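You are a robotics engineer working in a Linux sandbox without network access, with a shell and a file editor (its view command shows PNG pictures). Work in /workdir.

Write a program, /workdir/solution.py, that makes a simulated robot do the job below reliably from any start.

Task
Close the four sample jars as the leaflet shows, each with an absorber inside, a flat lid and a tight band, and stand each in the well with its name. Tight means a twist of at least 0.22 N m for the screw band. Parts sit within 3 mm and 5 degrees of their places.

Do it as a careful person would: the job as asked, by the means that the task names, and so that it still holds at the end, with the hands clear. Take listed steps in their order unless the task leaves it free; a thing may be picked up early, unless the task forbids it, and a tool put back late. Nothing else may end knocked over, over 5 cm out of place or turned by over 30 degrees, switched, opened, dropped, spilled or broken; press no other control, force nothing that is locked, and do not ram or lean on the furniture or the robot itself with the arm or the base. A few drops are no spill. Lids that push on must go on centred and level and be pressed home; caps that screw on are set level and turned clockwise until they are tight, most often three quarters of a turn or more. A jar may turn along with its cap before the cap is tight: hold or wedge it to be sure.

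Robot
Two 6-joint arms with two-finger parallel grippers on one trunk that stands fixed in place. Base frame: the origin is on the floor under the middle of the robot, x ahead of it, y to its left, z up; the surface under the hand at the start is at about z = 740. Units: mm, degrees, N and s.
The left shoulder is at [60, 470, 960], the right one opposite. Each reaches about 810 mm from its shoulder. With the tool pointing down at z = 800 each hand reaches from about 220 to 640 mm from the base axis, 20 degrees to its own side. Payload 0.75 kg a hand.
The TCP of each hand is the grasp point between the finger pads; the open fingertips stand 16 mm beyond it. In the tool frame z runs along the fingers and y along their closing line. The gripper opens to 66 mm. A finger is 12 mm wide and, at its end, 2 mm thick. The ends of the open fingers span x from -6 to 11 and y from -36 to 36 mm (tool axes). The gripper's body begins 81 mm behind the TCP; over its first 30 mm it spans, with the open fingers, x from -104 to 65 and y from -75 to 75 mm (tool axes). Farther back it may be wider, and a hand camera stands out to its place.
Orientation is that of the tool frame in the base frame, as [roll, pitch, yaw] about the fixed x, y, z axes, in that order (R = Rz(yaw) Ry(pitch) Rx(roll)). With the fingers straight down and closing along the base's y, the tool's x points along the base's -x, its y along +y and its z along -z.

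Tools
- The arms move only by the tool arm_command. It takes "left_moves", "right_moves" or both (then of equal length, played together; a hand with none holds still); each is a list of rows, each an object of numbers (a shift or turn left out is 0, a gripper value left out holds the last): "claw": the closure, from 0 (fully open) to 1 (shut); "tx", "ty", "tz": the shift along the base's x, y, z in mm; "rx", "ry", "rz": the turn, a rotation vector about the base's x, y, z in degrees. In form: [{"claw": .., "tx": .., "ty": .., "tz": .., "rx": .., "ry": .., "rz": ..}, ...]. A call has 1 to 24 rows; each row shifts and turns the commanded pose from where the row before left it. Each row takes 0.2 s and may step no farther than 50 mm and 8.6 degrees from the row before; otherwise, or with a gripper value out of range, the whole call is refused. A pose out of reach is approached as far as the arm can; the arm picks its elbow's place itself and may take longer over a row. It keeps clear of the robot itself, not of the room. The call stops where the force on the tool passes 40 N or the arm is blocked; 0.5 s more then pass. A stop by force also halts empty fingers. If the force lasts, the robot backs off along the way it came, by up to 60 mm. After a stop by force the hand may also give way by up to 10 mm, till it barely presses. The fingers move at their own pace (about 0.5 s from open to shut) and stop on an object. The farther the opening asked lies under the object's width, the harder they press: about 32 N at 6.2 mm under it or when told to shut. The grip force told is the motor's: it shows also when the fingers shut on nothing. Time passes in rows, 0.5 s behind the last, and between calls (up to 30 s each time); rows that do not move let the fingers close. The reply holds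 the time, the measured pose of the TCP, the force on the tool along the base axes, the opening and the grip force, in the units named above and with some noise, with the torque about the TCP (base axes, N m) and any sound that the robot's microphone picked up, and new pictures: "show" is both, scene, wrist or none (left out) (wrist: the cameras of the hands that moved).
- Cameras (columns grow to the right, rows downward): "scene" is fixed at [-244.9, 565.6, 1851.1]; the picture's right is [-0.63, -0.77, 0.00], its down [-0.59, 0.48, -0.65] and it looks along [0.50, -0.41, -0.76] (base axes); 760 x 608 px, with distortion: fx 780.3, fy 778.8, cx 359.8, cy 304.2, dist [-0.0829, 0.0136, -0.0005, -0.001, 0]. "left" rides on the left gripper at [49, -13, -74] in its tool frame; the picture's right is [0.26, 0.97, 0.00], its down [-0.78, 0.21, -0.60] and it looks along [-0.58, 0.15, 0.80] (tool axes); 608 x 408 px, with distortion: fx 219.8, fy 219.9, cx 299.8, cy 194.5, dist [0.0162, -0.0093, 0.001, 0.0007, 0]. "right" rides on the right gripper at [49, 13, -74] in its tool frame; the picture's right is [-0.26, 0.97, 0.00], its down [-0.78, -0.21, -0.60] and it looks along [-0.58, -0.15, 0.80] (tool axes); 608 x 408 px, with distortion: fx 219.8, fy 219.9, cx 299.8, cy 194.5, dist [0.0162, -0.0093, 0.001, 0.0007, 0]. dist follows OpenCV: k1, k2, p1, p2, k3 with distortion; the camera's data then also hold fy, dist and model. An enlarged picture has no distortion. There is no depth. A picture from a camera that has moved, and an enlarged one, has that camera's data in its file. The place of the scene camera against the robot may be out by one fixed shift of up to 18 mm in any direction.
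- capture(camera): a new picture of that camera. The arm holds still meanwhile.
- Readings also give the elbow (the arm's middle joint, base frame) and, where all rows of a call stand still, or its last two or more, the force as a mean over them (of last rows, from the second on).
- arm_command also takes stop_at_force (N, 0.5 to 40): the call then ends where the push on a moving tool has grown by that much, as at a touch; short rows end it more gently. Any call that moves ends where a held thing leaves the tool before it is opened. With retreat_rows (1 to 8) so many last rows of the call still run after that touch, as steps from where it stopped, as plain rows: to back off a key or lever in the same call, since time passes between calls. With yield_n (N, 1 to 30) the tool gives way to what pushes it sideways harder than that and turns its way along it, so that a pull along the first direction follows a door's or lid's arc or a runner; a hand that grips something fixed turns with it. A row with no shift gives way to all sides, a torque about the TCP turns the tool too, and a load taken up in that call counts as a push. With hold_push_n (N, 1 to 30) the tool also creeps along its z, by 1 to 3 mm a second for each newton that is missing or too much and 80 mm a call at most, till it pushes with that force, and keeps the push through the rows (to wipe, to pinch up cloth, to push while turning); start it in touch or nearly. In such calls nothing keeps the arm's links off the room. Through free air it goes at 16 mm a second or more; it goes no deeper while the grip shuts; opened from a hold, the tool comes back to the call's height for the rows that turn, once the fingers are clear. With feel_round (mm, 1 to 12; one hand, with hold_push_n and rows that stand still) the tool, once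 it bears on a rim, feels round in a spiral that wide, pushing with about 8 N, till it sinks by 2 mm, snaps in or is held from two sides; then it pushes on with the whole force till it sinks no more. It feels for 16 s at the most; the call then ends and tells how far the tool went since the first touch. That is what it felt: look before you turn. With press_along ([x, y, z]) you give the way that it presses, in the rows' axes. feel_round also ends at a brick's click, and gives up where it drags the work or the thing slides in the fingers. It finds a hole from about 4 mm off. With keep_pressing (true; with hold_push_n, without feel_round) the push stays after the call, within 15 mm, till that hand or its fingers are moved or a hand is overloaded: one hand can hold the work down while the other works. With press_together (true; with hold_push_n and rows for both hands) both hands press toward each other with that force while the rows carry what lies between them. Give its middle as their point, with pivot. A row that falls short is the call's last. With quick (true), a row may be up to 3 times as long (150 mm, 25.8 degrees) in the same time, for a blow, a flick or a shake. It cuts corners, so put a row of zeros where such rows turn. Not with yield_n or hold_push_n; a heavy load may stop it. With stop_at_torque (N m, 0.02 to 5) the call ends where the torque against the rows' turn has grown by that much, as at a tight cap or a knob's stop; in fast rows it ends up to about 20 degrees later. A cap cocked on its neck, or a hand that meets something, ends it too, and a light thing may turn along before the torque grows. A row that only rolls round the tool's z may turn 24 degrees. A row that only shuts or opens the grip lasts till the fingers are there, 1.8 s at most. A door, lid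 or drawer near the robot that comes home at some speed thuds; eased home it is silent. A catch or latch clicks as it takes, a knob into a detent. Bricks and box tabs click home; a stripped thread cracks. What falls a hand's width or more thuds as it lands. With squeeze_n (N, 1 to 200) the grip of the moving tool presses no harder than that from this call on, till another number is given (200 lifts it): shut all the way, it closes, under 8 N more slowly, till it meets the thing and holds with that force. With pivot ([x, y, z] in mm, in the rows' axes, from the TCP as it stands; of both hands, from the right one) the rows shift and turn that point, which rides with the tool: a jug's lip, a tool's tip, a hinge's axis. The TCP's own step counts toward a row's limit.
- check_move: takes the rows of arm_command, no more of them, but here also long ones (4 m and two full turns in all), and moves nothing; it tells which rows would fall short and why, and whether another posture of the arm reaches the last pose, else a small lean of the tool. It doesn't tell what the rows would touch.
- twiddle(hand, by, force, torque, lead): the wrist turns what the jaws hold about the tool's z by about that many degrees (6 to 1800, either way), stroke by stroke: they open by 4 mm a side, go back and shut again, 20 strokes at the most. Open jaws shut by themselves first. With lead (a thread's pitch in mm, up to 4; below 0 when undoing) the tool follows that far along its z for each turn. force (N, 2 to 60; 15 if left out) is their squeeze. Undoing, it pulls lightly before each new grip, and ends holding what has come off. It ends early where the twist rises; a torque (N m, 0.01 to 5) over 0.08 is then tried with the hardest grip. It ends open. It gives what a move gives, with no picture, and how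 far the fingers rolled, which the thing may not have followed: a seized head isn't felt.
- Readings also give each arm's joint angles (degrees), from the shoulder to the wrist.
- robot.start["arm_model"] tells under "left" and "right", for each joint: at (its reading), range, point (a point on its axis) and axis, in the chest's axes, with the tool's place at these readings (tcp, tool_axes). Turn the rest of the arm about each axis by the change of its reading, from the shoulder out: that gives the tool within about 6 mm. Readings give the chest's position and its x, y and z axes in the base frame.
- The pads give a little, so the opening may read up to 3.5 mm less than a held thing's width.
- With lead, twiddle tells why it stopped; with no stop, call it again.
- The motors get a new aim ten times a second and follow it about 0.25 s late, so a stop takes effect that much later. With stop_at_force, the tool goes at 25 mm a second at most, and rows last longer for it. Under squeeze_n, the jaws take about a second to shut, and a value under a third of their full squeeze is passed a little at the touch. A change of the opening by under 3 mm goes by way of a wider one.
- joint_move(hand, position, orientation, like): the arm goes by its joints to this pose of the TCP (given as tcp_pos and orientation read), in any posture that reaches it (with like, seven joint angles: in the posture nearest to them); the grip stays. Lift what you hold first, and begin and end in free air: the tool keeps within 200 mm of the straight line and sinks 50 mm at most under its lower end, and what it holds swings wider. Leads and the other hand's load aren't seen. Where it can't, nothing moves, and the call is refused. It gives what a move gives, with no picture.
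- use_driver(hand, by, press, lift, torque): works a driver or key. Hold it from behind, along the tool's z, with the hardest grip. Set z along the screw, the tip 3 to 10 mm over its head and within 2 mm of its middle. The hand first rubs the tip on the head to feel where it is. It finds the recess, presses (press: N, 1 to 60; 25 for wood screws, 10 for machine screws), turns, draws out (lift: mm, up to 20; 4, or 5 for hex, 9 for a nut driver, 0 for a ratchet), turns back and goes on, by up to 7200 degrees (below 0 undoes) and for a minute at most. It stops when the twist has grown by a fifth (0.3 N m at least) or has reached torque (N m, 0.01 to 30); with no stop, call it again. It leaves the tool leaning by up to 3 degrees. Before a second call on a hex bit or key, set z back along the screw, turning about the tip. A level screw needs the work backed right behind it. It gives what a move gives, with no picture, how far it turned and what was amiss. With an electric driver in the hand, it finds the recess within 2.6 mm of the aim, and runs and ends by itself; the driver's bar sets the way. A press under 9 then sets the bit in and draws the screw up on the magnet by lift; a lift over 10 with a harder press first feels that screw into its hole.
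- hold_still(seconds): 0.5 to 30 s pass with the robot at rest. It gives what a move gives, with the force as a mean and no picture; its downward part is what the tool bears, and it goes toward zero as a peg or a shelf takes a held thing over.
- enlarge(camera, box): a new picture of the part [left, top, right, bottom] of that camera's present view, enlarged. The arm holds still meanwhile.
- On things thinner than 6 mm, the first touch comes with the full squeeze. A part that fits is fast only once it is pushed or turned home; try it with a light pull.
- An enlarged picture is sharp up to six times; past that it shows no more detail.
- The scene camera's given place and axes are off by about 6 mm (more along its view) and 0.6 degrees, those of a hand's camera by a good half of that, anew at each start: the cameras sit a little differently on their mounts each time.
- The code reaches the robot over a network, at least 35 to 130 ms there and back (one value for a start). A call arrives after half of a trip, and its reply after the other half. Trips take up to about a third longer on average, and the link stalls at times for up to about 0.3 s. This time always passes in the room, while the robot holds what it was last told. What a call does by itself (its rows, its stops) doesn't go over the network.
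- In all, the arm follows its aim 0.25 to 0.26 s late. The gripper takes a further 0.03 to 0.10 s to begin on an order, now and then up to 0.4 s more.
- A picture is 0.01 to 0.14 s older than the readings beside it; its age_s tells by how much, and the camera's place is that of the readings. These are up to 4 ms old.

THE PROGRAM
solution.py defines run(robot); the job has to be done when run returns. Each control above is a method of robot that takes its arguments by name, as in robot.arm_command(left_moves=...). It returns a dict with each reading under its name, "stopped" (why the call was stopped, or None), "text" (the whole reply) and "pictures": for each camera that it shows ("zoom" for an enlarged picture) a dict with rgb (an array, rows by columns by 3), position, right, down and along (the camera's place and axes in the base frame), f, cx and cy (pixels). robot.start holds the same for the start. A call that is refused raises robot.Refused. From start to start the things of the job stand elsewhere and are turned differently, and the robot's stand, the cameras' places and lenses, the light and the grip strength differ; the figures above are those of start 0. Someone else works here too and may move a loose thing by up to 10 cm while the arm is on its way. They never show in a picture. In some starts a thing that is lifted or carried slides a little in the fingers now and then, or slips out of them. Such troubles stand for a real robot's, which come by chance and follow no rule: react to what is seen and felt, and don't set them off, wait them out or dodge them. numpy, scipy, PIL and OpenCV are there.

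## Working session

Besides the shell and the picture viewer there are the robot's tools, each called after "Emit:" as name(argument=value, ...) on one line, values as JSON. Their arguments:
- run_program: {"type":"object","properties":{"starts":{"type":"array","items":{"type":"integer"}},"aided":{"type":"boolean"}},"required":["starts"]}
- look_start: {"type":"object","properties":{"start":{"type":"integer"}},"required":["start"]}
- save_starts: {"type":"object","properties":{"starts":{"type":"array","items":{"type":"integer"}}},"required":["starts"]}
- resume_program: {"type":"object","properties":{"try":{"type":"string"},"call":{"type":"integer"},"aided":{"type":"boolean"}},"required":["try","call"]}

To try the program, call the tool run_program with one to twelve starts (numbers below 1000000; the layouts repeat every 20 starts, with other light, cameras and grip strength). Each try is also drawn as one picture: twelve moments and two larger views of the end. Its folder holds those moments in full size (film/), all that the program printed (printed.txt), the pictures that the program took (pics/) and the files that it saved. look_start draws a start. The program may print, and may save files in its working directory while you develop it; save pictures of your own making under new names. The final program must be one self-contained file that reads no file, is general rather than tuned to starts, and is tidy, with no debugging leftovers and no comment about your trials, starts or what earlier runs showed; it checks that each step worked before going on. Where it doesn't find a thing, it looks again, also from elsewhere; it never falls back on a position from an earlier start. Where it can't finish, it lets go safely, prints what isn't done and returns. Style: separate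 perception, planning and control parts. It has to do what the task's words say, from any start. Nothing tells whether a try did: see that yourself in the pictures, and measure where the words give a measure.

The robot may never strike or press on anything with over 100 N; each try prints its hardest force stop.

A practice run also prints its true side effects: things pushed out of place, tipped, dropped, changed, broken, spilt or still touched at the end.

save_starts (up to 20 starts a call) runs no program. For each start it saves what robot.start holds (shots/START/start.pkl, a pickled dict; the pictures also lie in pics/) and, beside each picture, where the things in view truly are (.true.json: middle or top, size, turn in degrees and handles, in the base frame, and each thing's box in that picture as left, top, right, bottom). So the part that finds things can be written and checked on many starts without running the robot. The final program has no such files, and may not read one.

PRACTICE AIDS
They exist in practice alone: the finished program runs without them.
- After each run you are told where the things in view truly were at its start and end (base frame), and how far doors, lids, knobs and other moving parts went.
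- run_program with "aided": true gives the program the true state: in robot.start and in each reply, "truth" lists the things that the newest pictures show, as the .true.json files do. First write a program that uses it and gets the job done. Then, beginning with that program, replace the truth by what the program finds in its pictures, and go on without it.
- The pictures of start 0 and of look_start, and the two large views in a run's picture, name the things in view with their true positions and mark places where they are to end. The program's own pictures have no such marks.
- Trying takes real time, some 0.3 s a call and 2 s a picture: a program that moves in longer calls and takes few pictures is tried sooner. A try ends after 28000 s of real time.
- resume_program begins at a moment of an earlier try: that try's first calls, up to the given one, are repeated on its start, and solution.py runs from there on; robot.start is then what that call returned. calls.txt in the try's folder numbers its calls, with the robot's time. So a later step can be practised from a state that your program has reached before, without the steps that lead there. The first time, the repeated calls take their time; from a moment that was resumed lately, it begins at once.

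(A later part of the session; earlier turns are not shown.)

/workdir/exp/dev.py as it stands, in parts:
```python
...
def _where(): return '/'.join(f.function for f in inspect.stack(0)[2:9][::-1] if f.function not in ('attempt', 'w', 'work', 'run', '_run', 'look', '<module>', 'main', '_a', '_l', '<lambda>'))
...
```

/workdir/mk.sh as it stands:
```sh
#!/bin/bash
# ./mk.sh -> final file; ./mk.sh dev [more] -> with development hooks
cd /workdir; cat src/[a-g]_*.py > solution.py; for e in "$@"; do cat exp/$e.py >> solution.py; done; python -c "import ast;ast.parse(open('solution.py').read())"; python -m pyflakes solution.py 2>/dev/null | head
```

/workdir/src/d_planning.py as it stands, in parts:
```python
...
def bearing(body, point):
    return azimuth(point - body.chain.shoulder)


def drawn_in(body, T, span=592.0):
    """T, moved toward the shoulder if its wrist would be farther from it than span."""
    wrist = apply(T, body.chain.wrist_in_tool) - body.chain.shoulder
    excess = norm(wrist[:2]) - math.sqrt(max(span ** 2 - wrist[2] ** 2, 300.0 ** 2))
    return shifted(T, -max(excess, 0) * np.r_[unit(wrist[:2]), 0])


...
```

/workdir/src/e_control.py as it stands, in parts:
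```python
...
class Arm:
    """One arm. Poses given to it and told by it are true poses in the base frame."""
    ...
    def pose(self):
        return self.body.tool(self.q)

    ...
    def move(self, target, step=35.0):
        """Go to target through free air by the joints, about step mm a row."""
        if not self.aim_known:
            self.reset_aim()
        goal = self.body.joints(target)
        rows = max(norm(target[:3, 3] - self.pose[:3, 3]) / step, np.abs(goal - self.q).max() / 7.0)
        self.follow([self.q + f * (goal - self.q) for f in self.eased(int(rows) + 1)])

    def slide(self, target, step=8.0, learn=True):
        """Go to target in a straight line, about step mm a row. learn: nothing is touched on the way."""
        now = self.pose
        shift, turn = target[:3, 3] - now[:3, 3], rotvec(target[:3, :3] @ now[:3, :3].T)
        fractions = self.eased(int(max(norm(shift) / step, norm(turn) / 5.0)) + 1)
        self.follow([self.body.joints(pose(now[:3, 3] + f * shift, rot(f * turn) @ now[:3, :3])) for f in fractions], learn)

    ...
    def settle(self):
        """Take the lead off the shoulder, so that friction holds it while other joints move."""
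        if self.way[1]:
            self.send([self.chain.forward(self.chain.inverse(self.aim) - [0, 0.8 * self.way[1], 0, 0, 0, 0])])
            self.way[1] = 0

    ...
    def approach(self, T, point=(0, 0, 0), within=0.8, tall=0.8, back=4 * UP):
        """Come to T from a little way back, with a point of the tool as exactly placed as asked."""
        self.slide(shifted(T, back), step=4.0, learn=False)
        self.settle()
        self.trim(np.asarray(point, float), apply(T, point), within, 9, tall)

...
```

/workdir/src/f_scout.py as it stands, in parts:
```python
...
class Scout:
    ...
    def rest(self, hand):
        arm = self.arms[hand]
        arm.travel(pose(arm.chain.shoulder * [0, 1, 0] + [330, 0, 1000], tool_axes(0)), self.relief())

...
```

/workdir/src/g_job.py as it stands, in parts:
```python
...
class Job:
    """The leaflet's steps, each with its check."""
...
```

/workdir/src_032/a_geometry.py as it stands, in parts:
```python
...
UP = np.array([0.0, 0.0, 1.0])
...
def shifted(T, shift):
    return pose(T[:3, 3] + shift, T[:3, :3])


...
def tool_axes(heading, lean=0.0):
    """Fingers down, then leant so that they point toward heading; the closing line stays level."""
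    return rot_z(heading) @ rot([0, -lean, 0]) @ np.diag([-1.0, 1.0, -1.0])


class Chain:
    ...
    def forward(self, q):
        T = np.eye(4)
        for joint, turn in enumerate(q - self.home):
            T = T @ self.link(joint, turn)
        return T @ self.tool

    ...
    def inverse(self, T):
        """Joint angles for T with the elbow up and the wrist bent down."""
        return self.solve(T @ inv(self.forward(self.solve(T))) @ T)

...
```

```bash
cd /workdir; cat src/b_perception.py
```

```text
# ====================================================================== perception

TABLE_Z, BOARD_Z, HOLDER_Z, PLATFORM_Z = 740.0, 755.0, 766.0, 830.0
HOLDER_SIZE = (180.0, 190.0, 26.0)
WELL_RADIUS = 28.85
WELLS = {"tomato": (-46.0, 52.0), "spinach": (46.0, 52.0), "pumpkin": (-46.0, -36.0), "beet": (46.0, -36.0)}
LABEL_SIZE, LABEL_BELOW = (56.0, 16.0), 41.5
# The step in log red, green and blue from the holder's wood to each label.
LABEL_STEP = {"tomato": (0.15, -0.65, -0.35), "spinach": (-0.8, -0.1, -0.25),
              "pumpkin": (0.25, 0.15, -0.4), "beet": (-0.55, -0.8, 0.1)}
TIP_Z, PAD_X = 16.0, 3.5  # the fingertips' ends and the pads' middle, in the tool frame
LIGHTER, DARKER, ANY = unit([1, 1, 1]), -unit([1, 1, 1]), np.zeros(3)


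class View:
    """A picture and its camera. Points to project are given in the base frame."""

    def __init__(self, picture, camera=None):
        self.rgb = np.asarray(picture["rgb"])
        self.size = np.array(self.rgb.shape[1::-1])
        self.focal = np.array([picture["f"], picture.get("fy", picture["f"])])
        self.centre = np.array([picture["cx"], picture["cy"]])
        self.dist = np.array(picture.get("dist", np.zeros(5)), float)
        self.camera = stated_camera(picture) if camera is None else camera
        self.log = np.log(cv2.GaussianBlur(self.rgb.astype(np.float32), (0, 0), 0.7) + 10)
        self.free = np.ones(self.rgb.shape[:2], np.uint8)

    def local(self, points):
        return apply(inv(self.camera), points)

    def project(self, points):
        p = self.local(points)
        depth = np.maximum(p[..., 2], 1e-3)
        x, y = p[..., 0] / depth, p[..., 1] / depth
        if self.dist.any():
            k1, k2, p1, p2, k3 = self.dist
            r2 = np.minimum(x * x + y * y, 3.2)
            gain = 1 + r2 * (k1 + r2 * (k2 + r2 * k3))
            x, y = (x * gain + 2 * p1 * x * y + p2 * (r2 + 2 * x * x),
                    y * gain + 2 * p2 * x * y + p1 * (r2 + 2 * y * y))
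        return np.clip(np.stack([x, y], -1) * self.focal + self.centre, -1e4, 1e4)

    def scale(self, point):
        """Pixels per mm at a point."""
        return self.focal[0] / max(self.local(point)[2], 10.0)

    def sample(self, image, pixels):
        pixels = pixels.astype(np.float32)
        return cv2.remap(image, pixels[..., 0], pixels[..., 1], cv2.INTER_LINEAR, borderMode=cv2.BORDER_REPLICATE)

    def shows(self, pixels):
        """Which pixels lie in the picture and clear of the fingers."""
        inside = ((pixels > 2) & (pixels < self.size - 3)).all(-1)
        at = np.clip(np.rint(pixels).astype(int), 0, self.size - 1)
        return inside & (self.free[at[..., 1], at[..., 0]] > 0)

    def hide(self, points, margin=0.0):
        """Mark the convex hull of these points, and margin mm around it, as hidden."""
        hull = cv2.convexHull(np.rint(self.project(points)).astype(np.int32))
        cv2.fillConvexPoly(self.free, hull, 0)
        if margin:
            cv2.polylines(self.free, [hull], True, 0, int(2 * margin * self.scale(np.mean(points, 0))) + 1)

    def ground(self, centre, half, cell):
        """The level plane through centre as a map: its points, their log colours, and which are seen."""
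        steps = np.arange(-int(half / cell), int(half / cell) + 1) * cell
        points = np.stack(np.broadcast_arrays(centre[0] + steps[None], centre[1] + steps[:, None], centre[2]), -1)
        pixels = self.project(points)
        blur = np.clip(0.4 * cell * self.focal[0] / norm(centre - self.camera[:3, 3]), 0.3, 4.0)
        colours = self.sample(cv2.GaussianBlur(self.log, (0, 0), blur), pixels)
        return points, colours, self.shows(pixels) & (self.local(points)[..., 2] > 10)


def stated_camera(picture):
    return pose(picture["position"], orthonormal(np.transpose([picture[k] for k in ("right", "down", "along")])))


def chroma(colours):
    """Red against green and green against blue, from log colours."""
    return np.stack([colours[..., 0] - colours[..., 1], colours[..., 1] - colours[..., 2]], -1)


# An outline is an array with a row for each of its points: the point, the direction of the
# edge there, the direction out of the shape, and the colour step expected on the way out.

def line_outline(a, b, out, step, gap=3.0):
    a, b = np.asarray(a, float), np.asarray(b, float)
    return np.array([np.r_[a + f * (b - a), unit(b - a), out, step]
                     for f in np.linspace(0, 1, max(2, int(norm(b - a) / gap)))])


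def circle_outline(centre, radius, step, count=60):
    angles = np.arange(count) * 2 * np.pi / count
    out = np.c_[np.cos(angles), np.sin(angles), 0 * angles]
    return np.c_[np.asarray(centre) + radius * out, np.cross(UP, out), out, np.tile(step, (count, 1))]


def box_outline(centre, size, step, gap=3.0, corner=1.5):
    sides = []
    for out in np.array([[1.0, 0, 0], [-1, 0, 0], [0, 1, 0], [0, -1, 0]]):
        along = np.cross(UP, out)
        middle = np.asarray(centre) + out * (np.abs(out[:2]) @ size[:2]) / 2
        half = along * (np.abs(along[:2]) @ size[:2] / 2 - corner)
        sides.append(line_outline(middle - half, middle + half, out, step, gap))
    return np.vstack(sides)


def holder_outline():
    parts = [box_outline((0, 0, 0), HOLDER_SIZE, ANY, gap=5.0, corner=10.0)]
    for name, (x, y) in WELLS.items():
        parts.append(circle_outline((x, y, 0), WELL_RADIUS, LIGHTER))
        parts.append(box_outline((x, y - LABEL_BELOW, 0), LABEL_SIZE, -unit(LABEL_STEP[name])))
    return np.vstack(parts)


def finger_outline(width):
    """The edges of both fingertips that the hand's camera sees against the room, in the tool frame."""
    parts = []
    for side in (-1, 1):
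        def at(x, y, z):
            return np.array([x, side * (width / 2 + y), z])
        parts += [line_outline(at(0.0, 0, TIP_Z), at(7.7, 0, TIP_Z), UP, LIGHTER, 0.5),
                  line_outline(at(-2.4, 0.4, 14.5), at(-9.2, 2.2, -5), (-1, 0, 0), LIGHTER, 1.0),
                  line_outline(at(8.7, 2.7, 14.5), at(12.7, 10.8, -5), (1, side, 0), LIGHTER, 1.0)]
    return np.vstack(parts)


def finger_hulls(width):
    """Corner points round each finger, in the tool frame."""
    blade = [[-2, 0, 16.5], [9.5, 0, 16.5], [8.5, 2.1, 16.5], [-20, 0, -40], [22, 0, -40], [21, 26, -40], [-20, 26, -40]]
    root = [[x, y, z] for x in (-20, 23) for y in (0, 45) for z in (-38, -60)]
    return [(np.add(corners, [0, width / 2, 0])) * [1, side, 1] for side in (-1, 1) for corners in (blade, root)]


HOLDER_OUTLINE = holder_outline()


class Fit:
    """An outline laid on a picture: its pose, and how well the picture bears it out."""

    def __init__(self, T, information, seen, good):
        self.pose, self.information, self.seen, self.good = T, information, seen, good
        self.position, self.axis = T[:3, 3], T[:3, 2]
        self.count = int(good.sum())
        self.support = good.sum() / max(seen.sum(), 1)


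def find_edges(view, outline, T, reach):
    """Look across the outline, reach pixels each way, for the edge that each point belongs to."""
    points = apply(T, outline[:, :3])
    pixels = view.project(points)
    along = view.project(points + 0.1 * outline[:, 3:6] @ T[:3, :3].T) - pixels
    along /= np.linalg.norm(along, axis=1, keepdims=True) + 1e-9
    across = along[:, ::-1] * [1, -1]
    outward = view.project(points + 0.1 * outline[:, 6:9] @ T[:3, :3].T) - pixels
    across *= np.where((outward * across).sum(1, keepdims=True) < 0, -1, 1)
    pitch = max(0.7, reach / 14)
    offsets = np.arange(-int(reach / pitch) - 3, int(reach / pitch) + 4) * pitch
    line = pixels[:, None] + offsets[None, :, None] * across[:, None]
    profile = sum(view.sample(view.log, line + side * along[:, None]) for side in (-1.5, 0, 1.5)) / 3
    change, expected = profile[:, 2:] - profile[:, :-2], outline[:, None, 9:]
    score = np.where(expected.any(2), (change * expected).sum(2), np.linalg.norm(change, axis=2))
    before, here, after, offsets = score[:, :-2], score[:, 1:-1], score[:, 2:], offsets[2:-2]
    peaks = np.where((here >= before) & (here >= after) & view.shows(line[:, 2:-2]), here, 0)
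    best = np.arange(len(points)), np.argmax(np.minimum(peaks, 0.3 + 0.2 * peaks)
                                             * np.exp(-0.7 * (offsets / reach) ** 2), 1)
    bend = np.minimum(before[best] - 2 * here[best] + after[best], -1e-6)
    offset = offsets[best[1]] + pitch * np.clip(0.5 * (before[best] - after[best]) / bend, -0.5, 0.5)
    seen = view.shows(pixels) & (view.local(points)[:, 2] > 10)
    return pixels + offset[:, None] * across, across, np.clip((peaks[best] - 0.03) / 0.1, 0, 1) * seen, seen


def fit_outline(view, outline, guess, reach, spread, prior=None):
    """Move an outline from guess onto the picture's edges, searching reach mm at first.

    spread: how far the pose may be expected from prior (the guess if left out), as shifts
    along and turns about the base's axes.
    """
    T, prior = guess.copy(), guess if prior is None else prior
    stiffness = np.diag(0.5 / np.asarray(spread, float) ** 2)
    fine = max(1.2, 0.4 * view.scale(T[:3, 3]))  # pixels within which an edge bears the outline out
    first, last = max(reach * view.scale(T[:3, 3]), 1.7 * fine), 1.7 * fine
    for reach in np.geomspace(first, last, int(np.log(first / last) / 0.4) + 2):
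        hits, across, strength, seen = find_edges(view, outline, T, reach)
        for round_ in range(5):
            points = apply(T, outline[:, :3])
            error = ((hits - view.project(points)) * across).sum(1)
            local = view.local(points)
            depth = np.maximum(local[:, 2:], 10.0)
            slope = across * view.focal / depth
            slope = np.c_[slope, -(slope * local[:, :2]).sum(1, keepdims=True) / depth] @ view.camera[:3, :3].T
            J = np.c_[slope, np.radians(np.cross(points - T[:3, 3], slope))]
            weight = strength / (1 + (error / max(0.5 * reach * 0.72 ** round_, 0.6 * fine)) ** 2) ** 2
            weight = weight * 0.25 / max(1.0, reach / 4) ** 2
            information = J.T @ (J * weight[:, None])
            back = np.r_[prior[:3, 3] - T[:3, 3], rotvec(prior[:3, :3] @ T[:3, :3].T)]
            change = np.linalg.solve(information + stiffness, J.T @ (weight * error) + stiffness @ back)
            T = pose(T[:3, 3] + change[:3], rot(change[3:]) @ T[:3, :3])
    return Fit(T, information, seen, (np.abs(error) < fine) & (strength > 0.3))


def label_template(yaw, cell):
    """What the four labels add to the colour of the wood round them, for a holder turned by yaw."""
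    steps = np.arange(-int(110 / cell), int(110 / cell) + 1) * cell
    x, y = np.moveaxis(np.stack(np.meshgrid(steps, steps), -1) @ rot_z(yaw)[:2, :2], -1, 0)
    template = np.zeros(x.shape + (2,), np.float32)
    for name, (wx, wy) in WELLS.items():
        dx, dy = np.abs(x - wx) - LABEL_SIZE[0] / 2, np.abs(y - wy + LABEL_BELOW) - LABEL_SIZE[1] / 2
        label = (dx < 0) & (dy < 0)
        around = (dx < 8) & (dy < 10) & ~label
        colour = unit(chroma(np.array(LABEL_STEP[name])))
        template[label] += colour / label.sum()
        template[around] -= colour / around.sum()
    return template


def find_holder(view, near, radius, yaws=range(0, 360, 6), tilt=0.5):
    """The holder's top (a Fit) within radius of near, or None. tilt: the camera's likely error."""
    cell = 2.5
    points, colours, seen = view.ground(np.r_[near[:2], HOLDER_Z], radius + 112, cell)
    seen &= colours.max(2) > np.log(50)
    if seen.sum() < 500:
        return None
    tint = chroma(colours)
    tint = np.where(seen[..., None], np.clip(tint - np.median(tint[seen], 0), -0.7, 0.7), 0).astype(np.float32)
    guesses = []
    for yaw in yaws:
        template = label_template(yaw, cell)
        _, score, _, (j, i) = cv2.minMaxLoc(cv2.matchTemplate(tint, template, cv2.TM_CCORR))
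        guesses.append((score, pose(points[i + len(template) // 2, j + len(template) // 2], rot_z(yaw))))
    spread = [30, 30, 4 * tilt, tilt, tilt, 10]
    best = None
    for _, guess in sorted(guesses, key=lambda g: -g[0])[:5]:
        for reach in (5.0, 10.0):
            fit = fit_outline(view, HOLDER_OUTLINE, guess, reach, spread)
            fit = fit_outline(view, HOLDER_OUTLINE, fit.pose, 4.0, spread, guess)
            if best is None or fit.count > best.count:
                best = fit
        if best.support > 0.7 and best.count > 250:
            break
    return best if best.support > 0.5 and best.count > 150 else None


def find_fingertips(view, tool, width):
    """The point midway between the fingertips in the base frame, or None."""
    fit = fit_outline(view, finger_outline(width), tool, 12.0, [6, 6, 6, 0.01, 0.01, 0.01])
    return apply(fit.pose, [0, 0, TIP_Z]) if fit.count > 0.6 * len(fit.good) else None
```

```bash
cd /workdir; for r in runs/035_*; do echo $r $(tail -1 $r/o.txt | cut -c1-80) $(tail -1 $r/calls.txt | cut -c1-80); done; grep "=====" runs/035_start105/o.txt; head -30 runs/035_start105/calls.txt
```

```text
runs/035_start105 end real 2391 cpu 73 calls 1043 pics 200 1043 1737.4 s arm_command
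runs/035_start109 end real 2558 cpu 153 calls 1012 pics 232 1012 1741.2 s arm_command
runs/035_start110 end real 2529 cpu 77 calls 1114 pics 207 1114 1920.9 s arm_command
runs/035_start111 end real 1999 cpu 103 calls 786 pics 172 786 1305.8 s arm_command
runs/035_start112 end real 2522 cpu 175 calls 903 pics 229 903 1564.8 s arm_command
runs/035_start113 end real 2313 cpu 65 calls 1010 pics 194 1010 1716.4 s arm_command
runs/035_start114 end real 2396 cpu 75 calls 1003 pics 184 1003 1899.3 s arm_command
runs/035_start115 refit None moved None TRUE ([386.0, -100.0, 762.0], 49.0, 0) 21467 31815.1 s capture
runs/035_start116 end real 2571 cpu 153 calls 980 pics 243 980 1701.7 s arm_command
runs/035_start117 end real 2032 cpu 67 calls 867 pics 167 867 1441.0 s arm_command
runs/035_start118 near None TRUE ([493.0, 422.0, 760.0], -77.0, 90) 19473 31645.6 s arm_command
runs/035_start119 end real 2240 cpu 112 calls 914 pics 212 914 1490.3 s arm_command
===== calibrate [] call 0 real 0 cpu 0
===== survey [] call 34 real 85 cpu 5
===== fetch_holder [] call 55 real 137 cpu 23
===== <lambda> [] call 121 real 251 cpu 27
===== stand_jar ['spinach'] call 123 real 254 cpu 27
===== stand_jar ['beet'] call 162 real 309 cpu 28
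===== stand_jar ['tomato'] call 205 real 366 cpu 30
===== stand_jar ['pumpkin'] call 244 real 417 cpu 31
===== <lambda> [] call 287 real 476 cpu 33
===== add_sachet ['spinach'] call 289 real 479 cpu 34
===== add_sachet ['beet'] call 316 real 517 cpu 35
===== add_sachet ['tomato'] call 344 real 562 cpu 36
===== add_sachet ['pumpkin'] call 371 real 600 cpu 36
===== <lambda> [] call 397 real 639 cpu 37
===== add_lid ['tomato'] call 400 real 645 cpu 37
===== add_lid ['pumpkin'] call 438 real 693 cpu 39
===== add_lid ['spinach'] call 477 real 747 cpu 41
===== add_lid ['beet'] call 509 real 789 cpu 43
===== <lambda> [] call 544 real 829 cpu 46
===== add_band ['tomato'] call 546 real 831 cpu 46
===== add_band ['pumpkin'] call 596 real 1590 cpu 49
===== add_band ['spinach'] call 686 real 1729 cpu 53
===== add_band ['beet'] call 732 real 1803 cpu 56
===== <lambda> [] call 779 real 1876 cpu 59
===== tighten ['spinach'] call 782 real 1882 cpu 59
===== tighten ['beet'] call 830 real 1966 cpu 59
===== tighten ['tomato'] call 893 real 2077 cpu 61
===== tighten ['pumpkin'] call 952 real 2178 cpu 62
===== return_holder [] call 1009 real 2293 cpu 63
===== rest ['left'] call 1041 real 2387 cpu 73
===== rest ['right'] call 1042 real 2390 cpu 73
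1 0.8 s joint_move
2 4.6 s arm_command
3 4.7 s enlarge
4 5.5 s joint_move
5 7.7 s arm_command
6 7.8 s enlarge
7 11.3 s arm_command
8 11.3 s capture
9 14.2 s arm_command
10 14.3 s capture
11 18.1 s arm_command
12 18.2 s capture
13 23.8 s arm_command
14 24.6 s arm_command
15 24.7 s capture
16 27.9 s arm_command
17 27.9 s capture
18 31.1 s arm_command
19 31.2 s capture
20 35.5 s arm_command
21 35.5 s capture
22 40.2 s arm_command
23 44.4 s arm_command
24 44.5 s capture
25 48.5 s arm_command
26 48.6 s capture
27 51.4 s arm_command
28 51.5 s capture
29 57.3 s arm_command
30 57.4 s capture
```

```bash
cd /workdir; head -50 exp/e16.py | cut -c1-220; echo ......; head -40 exp/e17.py | cut -c1-220; echo ......; head -40 exp/e18.py | cut -c1-220; echo ......; head -40 exp/e19.py | cut -c1-220; echo ......;  head -30 exp/e20.py | cut -c1-220
```

```text
def run(robot):
    x=resumed(robot,1,[-1.1,-0.14,0.09,1.8,-0.68,3.36,-3.57,-1.54,2.64,-0.21,-0.07,-0.01],[-0.65,-0.28,-0.18,1.87,-0.79,2.1,0.14,2.71,-0.47,-0.18,-0.28,0])
    try: go(x,robot)
    finally: x.save()
def go(x,robot):
    L,R=x.arms['left'],x.arms['right']; G,down,tr=x.G,x.down,x.tr
    x.park(R); w=np.array([352.2,55.5,816])
    p=x.locate(L,'band',w,O_BAND,7); tr('spinach',w)
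    Rm=tool_axes(bearing(L.body,p))@rot_z(-60); T=pose(p+[0,0,-7+8],Rm); x.log(L.body.joints(T))
    L.move(shifted(T,[0,0,50])); L.slide(shifted(T,[0,0,22])); x.log(L.trim(np.zeros(3),T[:3,3],0.5)); L.slide(T,step=4,learn=False); x.rep(L,'at'); x.log(L.pose[:3,3]-T[:3,3])
    def st(): x.look(L,tag='tw'); tr('band',w); tr('spinach',w); tr('holder',w); x.log('  q',L.q)
    st()
    for k in range(6):
        x.cmd(L,'twiddle',hand='left',by=120,force=15,torque=0.3,lead=3); st()
    L.aim_known=False
    L.slide(shifted(L.pose,[0,0,50])); st(); x.park(L)
......
def run(robot):
    x=resumed(robot,1,[-1.1,-0.14,0.09,1.8,-0.68,3.36,-3.57,-1.54,2.64,-0.21,-0.07,-0.01],[-0.65,-0.28,-0.18,1.87,-0.79,2.1,0.14,2.71,-0.47,-0.18,-0.28,0])
    try: go(x,robot)
    finally: x.save()
def go(x,robot):
    L,R=x.arms['left'],x.arms['right']; G,down,tr=x.G,x.down,x.tr
    x.park(R); w=np.array([352.2,55.5,816])
    def st():
        x.look(L,tag='tw'); t=[sorted(named(x.last,n),key=lambda t:norm(np.array(t['centre'][:2])-w[:2]))[:1] for n in('band','spinach','holder')]
        x.log('    ',[(k[0]['centre'],k[0]['yaw'],k[0]['tilt'],k[0]['foot_top_z'][1]) if k else None for k in t],'q6',L.q[5].round(1))
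    for stroke in range(3):
        p=x.locate(L,'band',w,O_BAND,7)
        Rm=tool_axes(bearing(L.body,p))@rot_z(-120); T=pose(p+[0,0,-7+8]-Rm@[2,0,0],Rm); x.log(L.body.joints(T))
        L.move(shifted(T,[0,0,50])); L.slide(shifted(T,[0,0,22])); x.log(L.trim(np.zeros(3),T[:3,3],0.5)); L.slide(T,step=4,learn=False); x.rep(L,'at'); x.log(L.pose[:3,3]-T[:3,3])
        L.grip(0,squeeze_n=200); x.rep(L,'grip'); st()
        ax=L.aim[:3,2]; piv=(L.aim[:3,:3]@[2,0,0]).tolist()
        x.cmd(L,'arm_command',left_moves=[{'tz':0}]*5,hold_push_n=15,keep_pressing=False); st()
        for k in range(5):
            r=dict(zip(('rx','ry','rz'),(ax*8).tolist()))
            x.cmd(L,'arm_command',left_moves=[r]*6,hold_push_n=15,pivot=(L.read_pose[:3,:3]@[2,0,0]).tolist()); st()
        L.grip(66); x.rep(L,'open'); st()
        L.send([shifted(L.aim,[0,0,50])]); L.aim_known=False
    x.park(L)
......
def run(robot):
    x=resumed(robot,1,[-1.1,-0.14,0.09,1.8,-0.68,3.36,-3.57,-1.54,2.64,-0.21,-0.07,-0.01],[-0.65,-0.28,-0.18,1.87,-0.79,2.1,0.14,2.71,-0.47,-0.18,-0.28,0])
    try: go(x,robot)
    finally: x.save()
def go(x,robot):
    L,R=x.arms['left'],x.arms['right']; G,down,tr=x.G,x.down,x.tr
    x.park(R); w=np.array([352.2,55.5,816])
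    def st(tag):
        x.look(L,tag='tw'); t=[sorted(named(x.last,n),key=lambda t:norm(np.array(t['centre'][:2])-w[:2]))[:1] for n in('band','spinach')]
        x.log(tag,L.pose[:3,3].round(1),'F',L.force,'Mz',L.torque[2],'w',L.width,[(*k[0]['centre'][:2],k[0]['yaw'],k[0]['tilt'],k[0]['foot_top_z'][1]) if k else None for k in t],L.reply['stopped'] or '')
    for stroke,(dz,n) in enumerate([(3,5),(6,4),(12,5),(12,5)]):
        p=x.locate(L,'band',w,O_BAND,7)
        Rm=tool_axes(bearing(L.body,p))@rot_z(-90); T=pose(p+[0,0,-9+16],Rm)
        L.move(shifted(T,[0,0,50])); L.slide(shifted(T,[0,0,18])); x.log(L.trim(np.zeros(3),T[:3,3],0.5)); L.slide(T,step=4,learn=False); x.log('err',L.pose[:3,3]-T[:3,3])
        L.grip(0,squeeze_n=200); st('grip')
        L.send([shifted(L.aim,[0,0,-dz*k/3]) for k in(1,2,3)],rest=1); st(f'press {dz}')
        L.send([],rest=10); st('wait')
        for k in range(n):
            step=8 if stroke<2 else 4
            L.send([L.aim@pose(R=rot_z(step*j)) for j in range(1,6)]); st(f'turn {step*5}')
        L.send([shifted(L.aim,[0,0,dz+4])],rest=1); st('eased')
        L.grip(66); st('open')
        L.send([shifted(L.aim,[0,0,15]),shifted(L.aim,[0,0,40])]); L.aim_known=False
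    x.park(L)
......
def run(robot):
    x=X(robot)
    try: go(x,robot)
    finally: x.save()
def go(x,robot):
    H=named(robot.start,'holder')[0]
    Hd=x.calibrate(np.array(H['centre'])); L,R=x.arms['left'],x.arms['right']; G,down,tr=x.G,x.down,x.tr
    pickle.dump(([x.bodies[h].errors for h in HANDS],Hd),open('cal.pkl','wb'))
    # web between the two wells nearest the robot
    W=apply(Hd,[[*w,0] for w in WELLS.values()]); o=np.argsort(W[:,0])[:2]; a,b=W[o]; mid=(a+b)/2; line=unit(a-b)
    head=azimuth(line)+90; head=head if abs(wrap(head))<90 else head+180
    best=min([(strain(L.body,G(L,mid-[0,0,2],9,l,head)),l) for l in(0,10,20,30)]); x.log(mid,head,best)
    T=G(L,mid-[0,0,2],9,best[1],head); L.grip(52); down(L,T,'at web'); x.look(L,tag='web'); L.grip(0); x.rep(L,'grip')
    shift=np.array([395,66,766])-Hd[:3,3]
    for f in(.25,.5,.75,1):
        L.slide(shifted(T,shift*f),step=6,learn=False); x.rep(L,'drag'); x.look(L,tag='drag'); tr('holder',mid)
    L.grip(50); L.slide(shifted(L.pose,[0,0,50]),learn=False); L.grip(66)
    L.move(pose([330,100,1000],tool_axes(-60,0))); x.look(L,tag='after'); tr('holder',mid)
    L.move(pose([330,300,950],tool_axes(-90,20))); x.look(L,tag='after')
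    x.park(L)
......
def run(robot):
    (el,er),Hd=pickle.load(open('/workdir/runs/024_start16/cal.pkl','rb'))
    x=resumed(robot,16,el,er)
    try: go(x,robot)
    finally: x.save()
def go(x,robot):
    L,R=x.arms['left'],x.arms['right']; G,down,tr=x.G,x.down,x.tr
    p=np.array([399,68,766.]); L.move(gazing(L.body,p,tool_axes(bearing(L.body,p),0),230)); v=x.look(L,tag='holder'); f=find_holder(v,p,30,[-96,-90,-84],.5); Hd=f.pose; x.log(f.position,f.support); tr('holder',p)
    w=apply(Hd,[*WELLS['beet'],0]); w[2]=766
    p=x.locate(L,'beet',(308,423,772),O_JAR,3,lean=-10)
    T=G(L,(p[0],p[1],740+46)); down(L,T,'at jar',0); L.grip(0); x.rep(L,'grip')
    L.slide(shifted(T,[0,0,90]),step=15); x.zoom(L,p+[0,0,90],45,'jar held'); x.look(L,tag='jar held'); tr('beet',p); x.log(L.pose[:3,3])
    for off in [(0,0),(1.5,0),(0,2.5),(-2.5,0),(0,-3.5),(3.5,3.5)]:
        T=G(L,(w[0]+off[0],w[1]+off[1],766+46+5)); x.log('OFF',off); down(L,T,'over well',20); x.log(L.trim(np.zeros(3),T[:3,3],0.5)); x.look(L,tag='over'); t=tr('beet',w); h=tr('holder',w)
        x.log('   true offset',np.array(t['centre'])-apply(pose(h['centre'],rot_z(h['yaw'])),[*WELLS['beet'],0]))
        for dz in(8,16):
            L.slide(shifted(T,[0,0,-dz]),step=3,learn=False); x.log(' in',dz,L.pose[:3,3]-T[:3,3],L.force)
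        if L.pose[2,3]>T[2,3]-9:
            x.cmd(L,'arm_command',left_moves=[{'tz':0}]*4,hold_push_n=8,feel_round=5); x.log(L.pose[:3,3]-T[:3,3])
        x.look(L,tag='in'); tr('beet',w); tr('holder',w)
        L.send([shifted(L.aim,[0,0,k]) for k in(5,10,20,30,45)],rest=1); L.aim_known=False
    x.park(L)
```

```bash
cd /workdir; cp -r src src_035; cat > exp/e23.py <<'EOF'

def _run(robot):
    job = Job(robot); s = job.scout; rng = np.random.default_rng(1); D = []
    s.rest('left'); arm = s.arms['right']; s.rest('right')
    send = Arm.send
    def sent(self, aims, *a, **k):
        a0, q0, p0 = self.chain.inverse(self.aim), self.q.copy(), self.pose[:3, 3].copy()
        send(self, aims, *a, **k)
        D.append(dict(tag=_where(), hand=self.hand, a0=a0, a1=self.chain.inverse(self.aim), q0=q0, q1=self.q.copy(), p0=p0, p1=self.pose[:3, 3].copy(), rows=len(aims), t=self.reply['t'], j=self.reply[self.hand + '_joint angles'], goal=_LAST.get('goal'), F=self.force))
    Arm.send = sent
    for k in range(8):
        p = np.array([rng.uniform(340, 440), rng.uniform(20, 120), 900.0]); T = pose(p, tool_axes(bearing(arm.body, p), rng.uniform(22, 34)))
        T = drawn_in(arm.body, T, 585); _LAST['goal'] = T[:3, 3]
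        arm.move(shifted(T, [0, -120, 40])); arm.move(shifted(T, 16 * UP)); arm.approach(T, (0, 0, 0), 0.3, 0.8)
    _LAST['goal'] = None
    for j, n in ((2, 16), (4, 12), (0, 8)):
        arm.move(shifted(T, 16 * UP)); arm.slide(T); arm.settle()
        for sign in (1, -1, 1):
            for i in range(n):
                arm.send([arm.chain.forward(arm.chain.inverse(arm.aim) + np.eye(6)[j] * sign * 0.06)]); D[-1]['tag'] = f'ramp{j}'
    pickle.dump(D, open('D.pkl', 'wb'))
EOF
./mk.sh dev e23
```

```text
(no output)
```

Emit:
run_program(starts=[109,110,119])

```text
start 109: the program ran to its end; ended at 266 s after 204 calls; force stops 0; side effects: none; picture: runs/036_start109/film.png
truly, at the start (base frame, mm): jar holder middle [553.0, 84.0, 753.0], turned 0.0 degrees; tomato jar middle [377.0, 4.0, 769.0], turned -53.0 degrees; small absorber sachet middle [560.0, 471.0, 760.0], turned -91.0 degrees; flat lid middle [462.0, -172.0, 766.0], turned -85.0 degrees; spinach jar middle [472.0, 351.0, 784.0], turned -66.0 degrees; small absorber sachet middle [559.0, 415.0, 760.0], turned -91.0 degrees; flat lid middle [551.0, -164.0, 766.0], turned -85.0 degrees; pumpkin jar middle [616.0, 505.0, 777.0], turned -178.0 degrees; small absorber sachet middle [558.0, 359.0, 760.0], turned -91.0 degrees; flat lid middle [559.0, -252.0, 766.0], turned -85.0 degrees; beet jar middle [370.0, 301.0, 784.0], turned -35.0 degrees; small absorber sachet middle [557.0, 303.0, 760.0], turned -91.0 degrees; flat lid middle [567.0, -341.0, 766.0], turned -85.0 degrees; screw band middle [686.0, -239.0, 747.0], turned 156.0 degrees; screw band middle [309.0, -271.0, 755.0], turned -150.0 degrees; screw band middle [431.0, -308.0, 762.0], turned 58.0 degrees
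truly, at the end (base frame, mm): jar holder middle [553.0, 84.0, 753.0], turned 0.0 degrees; tomato jar middle [377.0, 4.0, 769.0], turned -53.0 degrees; small absorber sachet middle [560.0, 471.0, 760.0], turned -91.0 degrees; flat lid middle [462.0, -172.0, 766.0], turned -85.0 degrees; spinach jar middle [472.0, 351.0, 784.0], turned -66.0 degrees; small absorber sachet middle [559.0, 415.0, 760.0], turned -91.0 degrees; flat lid middle [551.0, -164.0, 766.0], turned -85.0 degrees; pumpkin jar middle [616.0, 505.0, 777.0], turned -178.0 degrees; small absorber sachet middle [558.0, 359.0, 760.0], turned -91.0 degrees; flat lid middle [559.0, -252.0, 766.0], turned -85.0 degrees; beet jar middle [370.0, 301.0, 784.0], turned -35.0 degrees; small absorber sachet middle [557.0, 303.0, 760.0], turned -91.0 degrees; flat lid middle [567.0, -341.0, 766.0], turned -85.0 degrees; screw band middle [686.0, -239.0, 747.0], turned 156.0 degrees; screw band middle [309.0, -271.0, 755.0], turned -150.0 degrees; screw band middle [431.0, -308.0, 762.0], turned 58.0 degrees

start 110: the program ran to its end; ended at 269 s after 203 calls; force stops 0; side effects: none; picture: runs/036_start110/film.png
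truly, at the start (base frame, mm): jar holder middle [546.0, 75.0, 753.0], turned -7.0 degrees; tomato jar middle [486.0, 297.0, 784.0], turned 95.0 degrees; small absorber sachet middle [575.0, 447.0, 760.0], turned -96.0 degrees; flat lid middle [506.0, -133.0, 766.0], turned -90.0 degrees; spinach jar middle [659.0, 442.0, 769.0], turned 5.0 degrees; small absorber sachet middle [569.0, 391.0, 760.0], turned -96.0 degrees; flat lid middle [595.0, -133.0, 766.0], turned -90.0 degrees; pumpkin jar middle [324.0, 166.0, 769.0], turned -115.0 degrees; small absorber sachet middle [563.0, 336.0, 760.0], turned -96.0 degrees; flat lid middle [596.0, -222.0, 766.0], turned -90.0 degrees; beet jar middle [347.0, 445.0, 784.0], turned 174.0 degrees; small absorber sachet middle [556.0, 280.0, 760.0], turned -96.0 degrees; flat lid middle [597.0, -311.0, 766.0], turned -90.0 degrees; screw band middle [362.0, -300.0, 758.0], turned -79.0 degrees; screw band middle [345.0, -11.0, 747.0], turned 4.0 degrees; screw band middle [311.0, -105.0, 747.0], turned 96.0 degrees
truly, at the end (base frame, mm): jar holder middle [546.0, 75.0, 753.0], turned -7.0 degrees; tomato jar middle [486.0, 297.0, 784.0], turned 95.0 degrees; small absorber sachet middle [575.0, 447.0, 760.0], turned -96.0 degrees; flat lid middle [506.0, -133.0, 766.0], turned -90.0 degrees; spinach jar middle [659.0, 442.0, 769.0], turned 5.0 degrees; small absorber sachet middle [569.0, 391.0, 760.0], turned -96.0 degrees; flat lid middle [595.0, -133.0, 766.0], turned -90.0 degrees; pumpkin jar middle [324.0, 166.0, 769.0], turned -115.0 degrees; small absorber sachet middle [563.0, 336.0, 760.0], turned -96.0 degrees; flat lid middle [596.0, -222.0, 766.0], turned -90.0 degrees; beet jar middle [347.0, 445.0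, 784.0], turned 174.0 degrees; small absorber sachet middle [556.0, 280.0, 760.0], turned -96.0 degrees; flat lid middle [597.0, -311.0, 766.0], turned -90.0 degrees; screw band middle [362.0, -300.0, 758.0], turned -79.0 degrees; screw band middle [345.0, -11.0, 747.0], turned 4.0 degrees; screw band middle [311.0, -105.0, 747.0], turned 96.0 degrees

start 119: the program ran to its end; ended at 261 s after 203 calls; force stops 0; side effects: none; picture: runs/036_start119/film.png
truly, at the start (base frame, mm): jar holder middle [479.0, 77.0, 753.0], turned 178.0 degrees; tomato jar middle [685.0, 425.0, 769.0], turned 113.0 degrees; small absorber sachet middle [568.0, 436.0, 760.0], turned -87.0 degrees; flat lid middle [451.0, -102.0, 766.0], turned -93.0 degrees; spinach jar middle [480.0, 341.0, 784.0], turned 177.0 degrees; small absorber sachet middle [571.0, 380.0, 760.0], turned -87.0 degrees; flat lid middle [540.0, -107.0, 766.0], turned -93.0 degrees; pumpkin jar middle [467.0, 518.0, 769.0], turned 179.0 degrees; small absorber sachet middle [574.0, 324.0, 760.0], turned -87.0 degrees; flat lid middle [536.0, -195.0, 766.0], turned -93.0 degrees; beet jar middle [324.0, 146.0, 769.0], turned 81.0 degrees; small absorber sachet middle [577.0, 268.0, 760.0], turned -87.0 degrees; flat lid middle [532.0, -284.0, 766.0], turned -93.0 degrees; screw band middle [352.0, -154.0, 762.0], turned -20.0 degrees; screw band middle [344.0, -310.0, 762.0], turned 49.0 degrees; screw band middle [443.0, -285.0, 762.0], turned -117.0 degrees
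truly, at the end (base frame, mm): jar holder middle [479.0, 77.0, 753.0], turned 178.0 degrees; tomato jar middle [685.0, 425.0, 769.0], turned 113.0 degrees; small absorber sachet middle [568.0, 436.0, 760.0], turned -87.0 degrees; flat lid middle [451.0, -102.0, 766.0], turned -93.0 degrees; spinach jar middle [480.0, 341.0, 784.0], turned 177.0 degrees; small absorber sachet middle [571.0, 380.0, 760.0], turned -87.0 degrees; flat lid middle [540.0, -107.0, 766.0], turned -93.0 degrees; pumpkin jar middle [467.0, 518.0, 769.0], turned 179.0 degrees; small absorber sachet middle [574.0, 324.0, 760.0], turned -87.0 degrees; flat lid middle [536.0, -195.0, 766.0], turned -93.0 degrees; beet jar middle [324.0, 146.0, 769.0], turned 81.0 degrees; small absorber sachet middle [577.0, 268.0, 760.0], turned -87.0 degrees; flat lid middle [532.0, -284.0, 766.0], turned -93.0 degrees; screw band middle [352.0, -154.0, 762.0], turned -20.0 degrees; screw band middle [344.0, -310.0, 762.0], turned 49.0 degrees; screw band middle [443.0, -285.0, 762.0], turned -117.0 degrees
```

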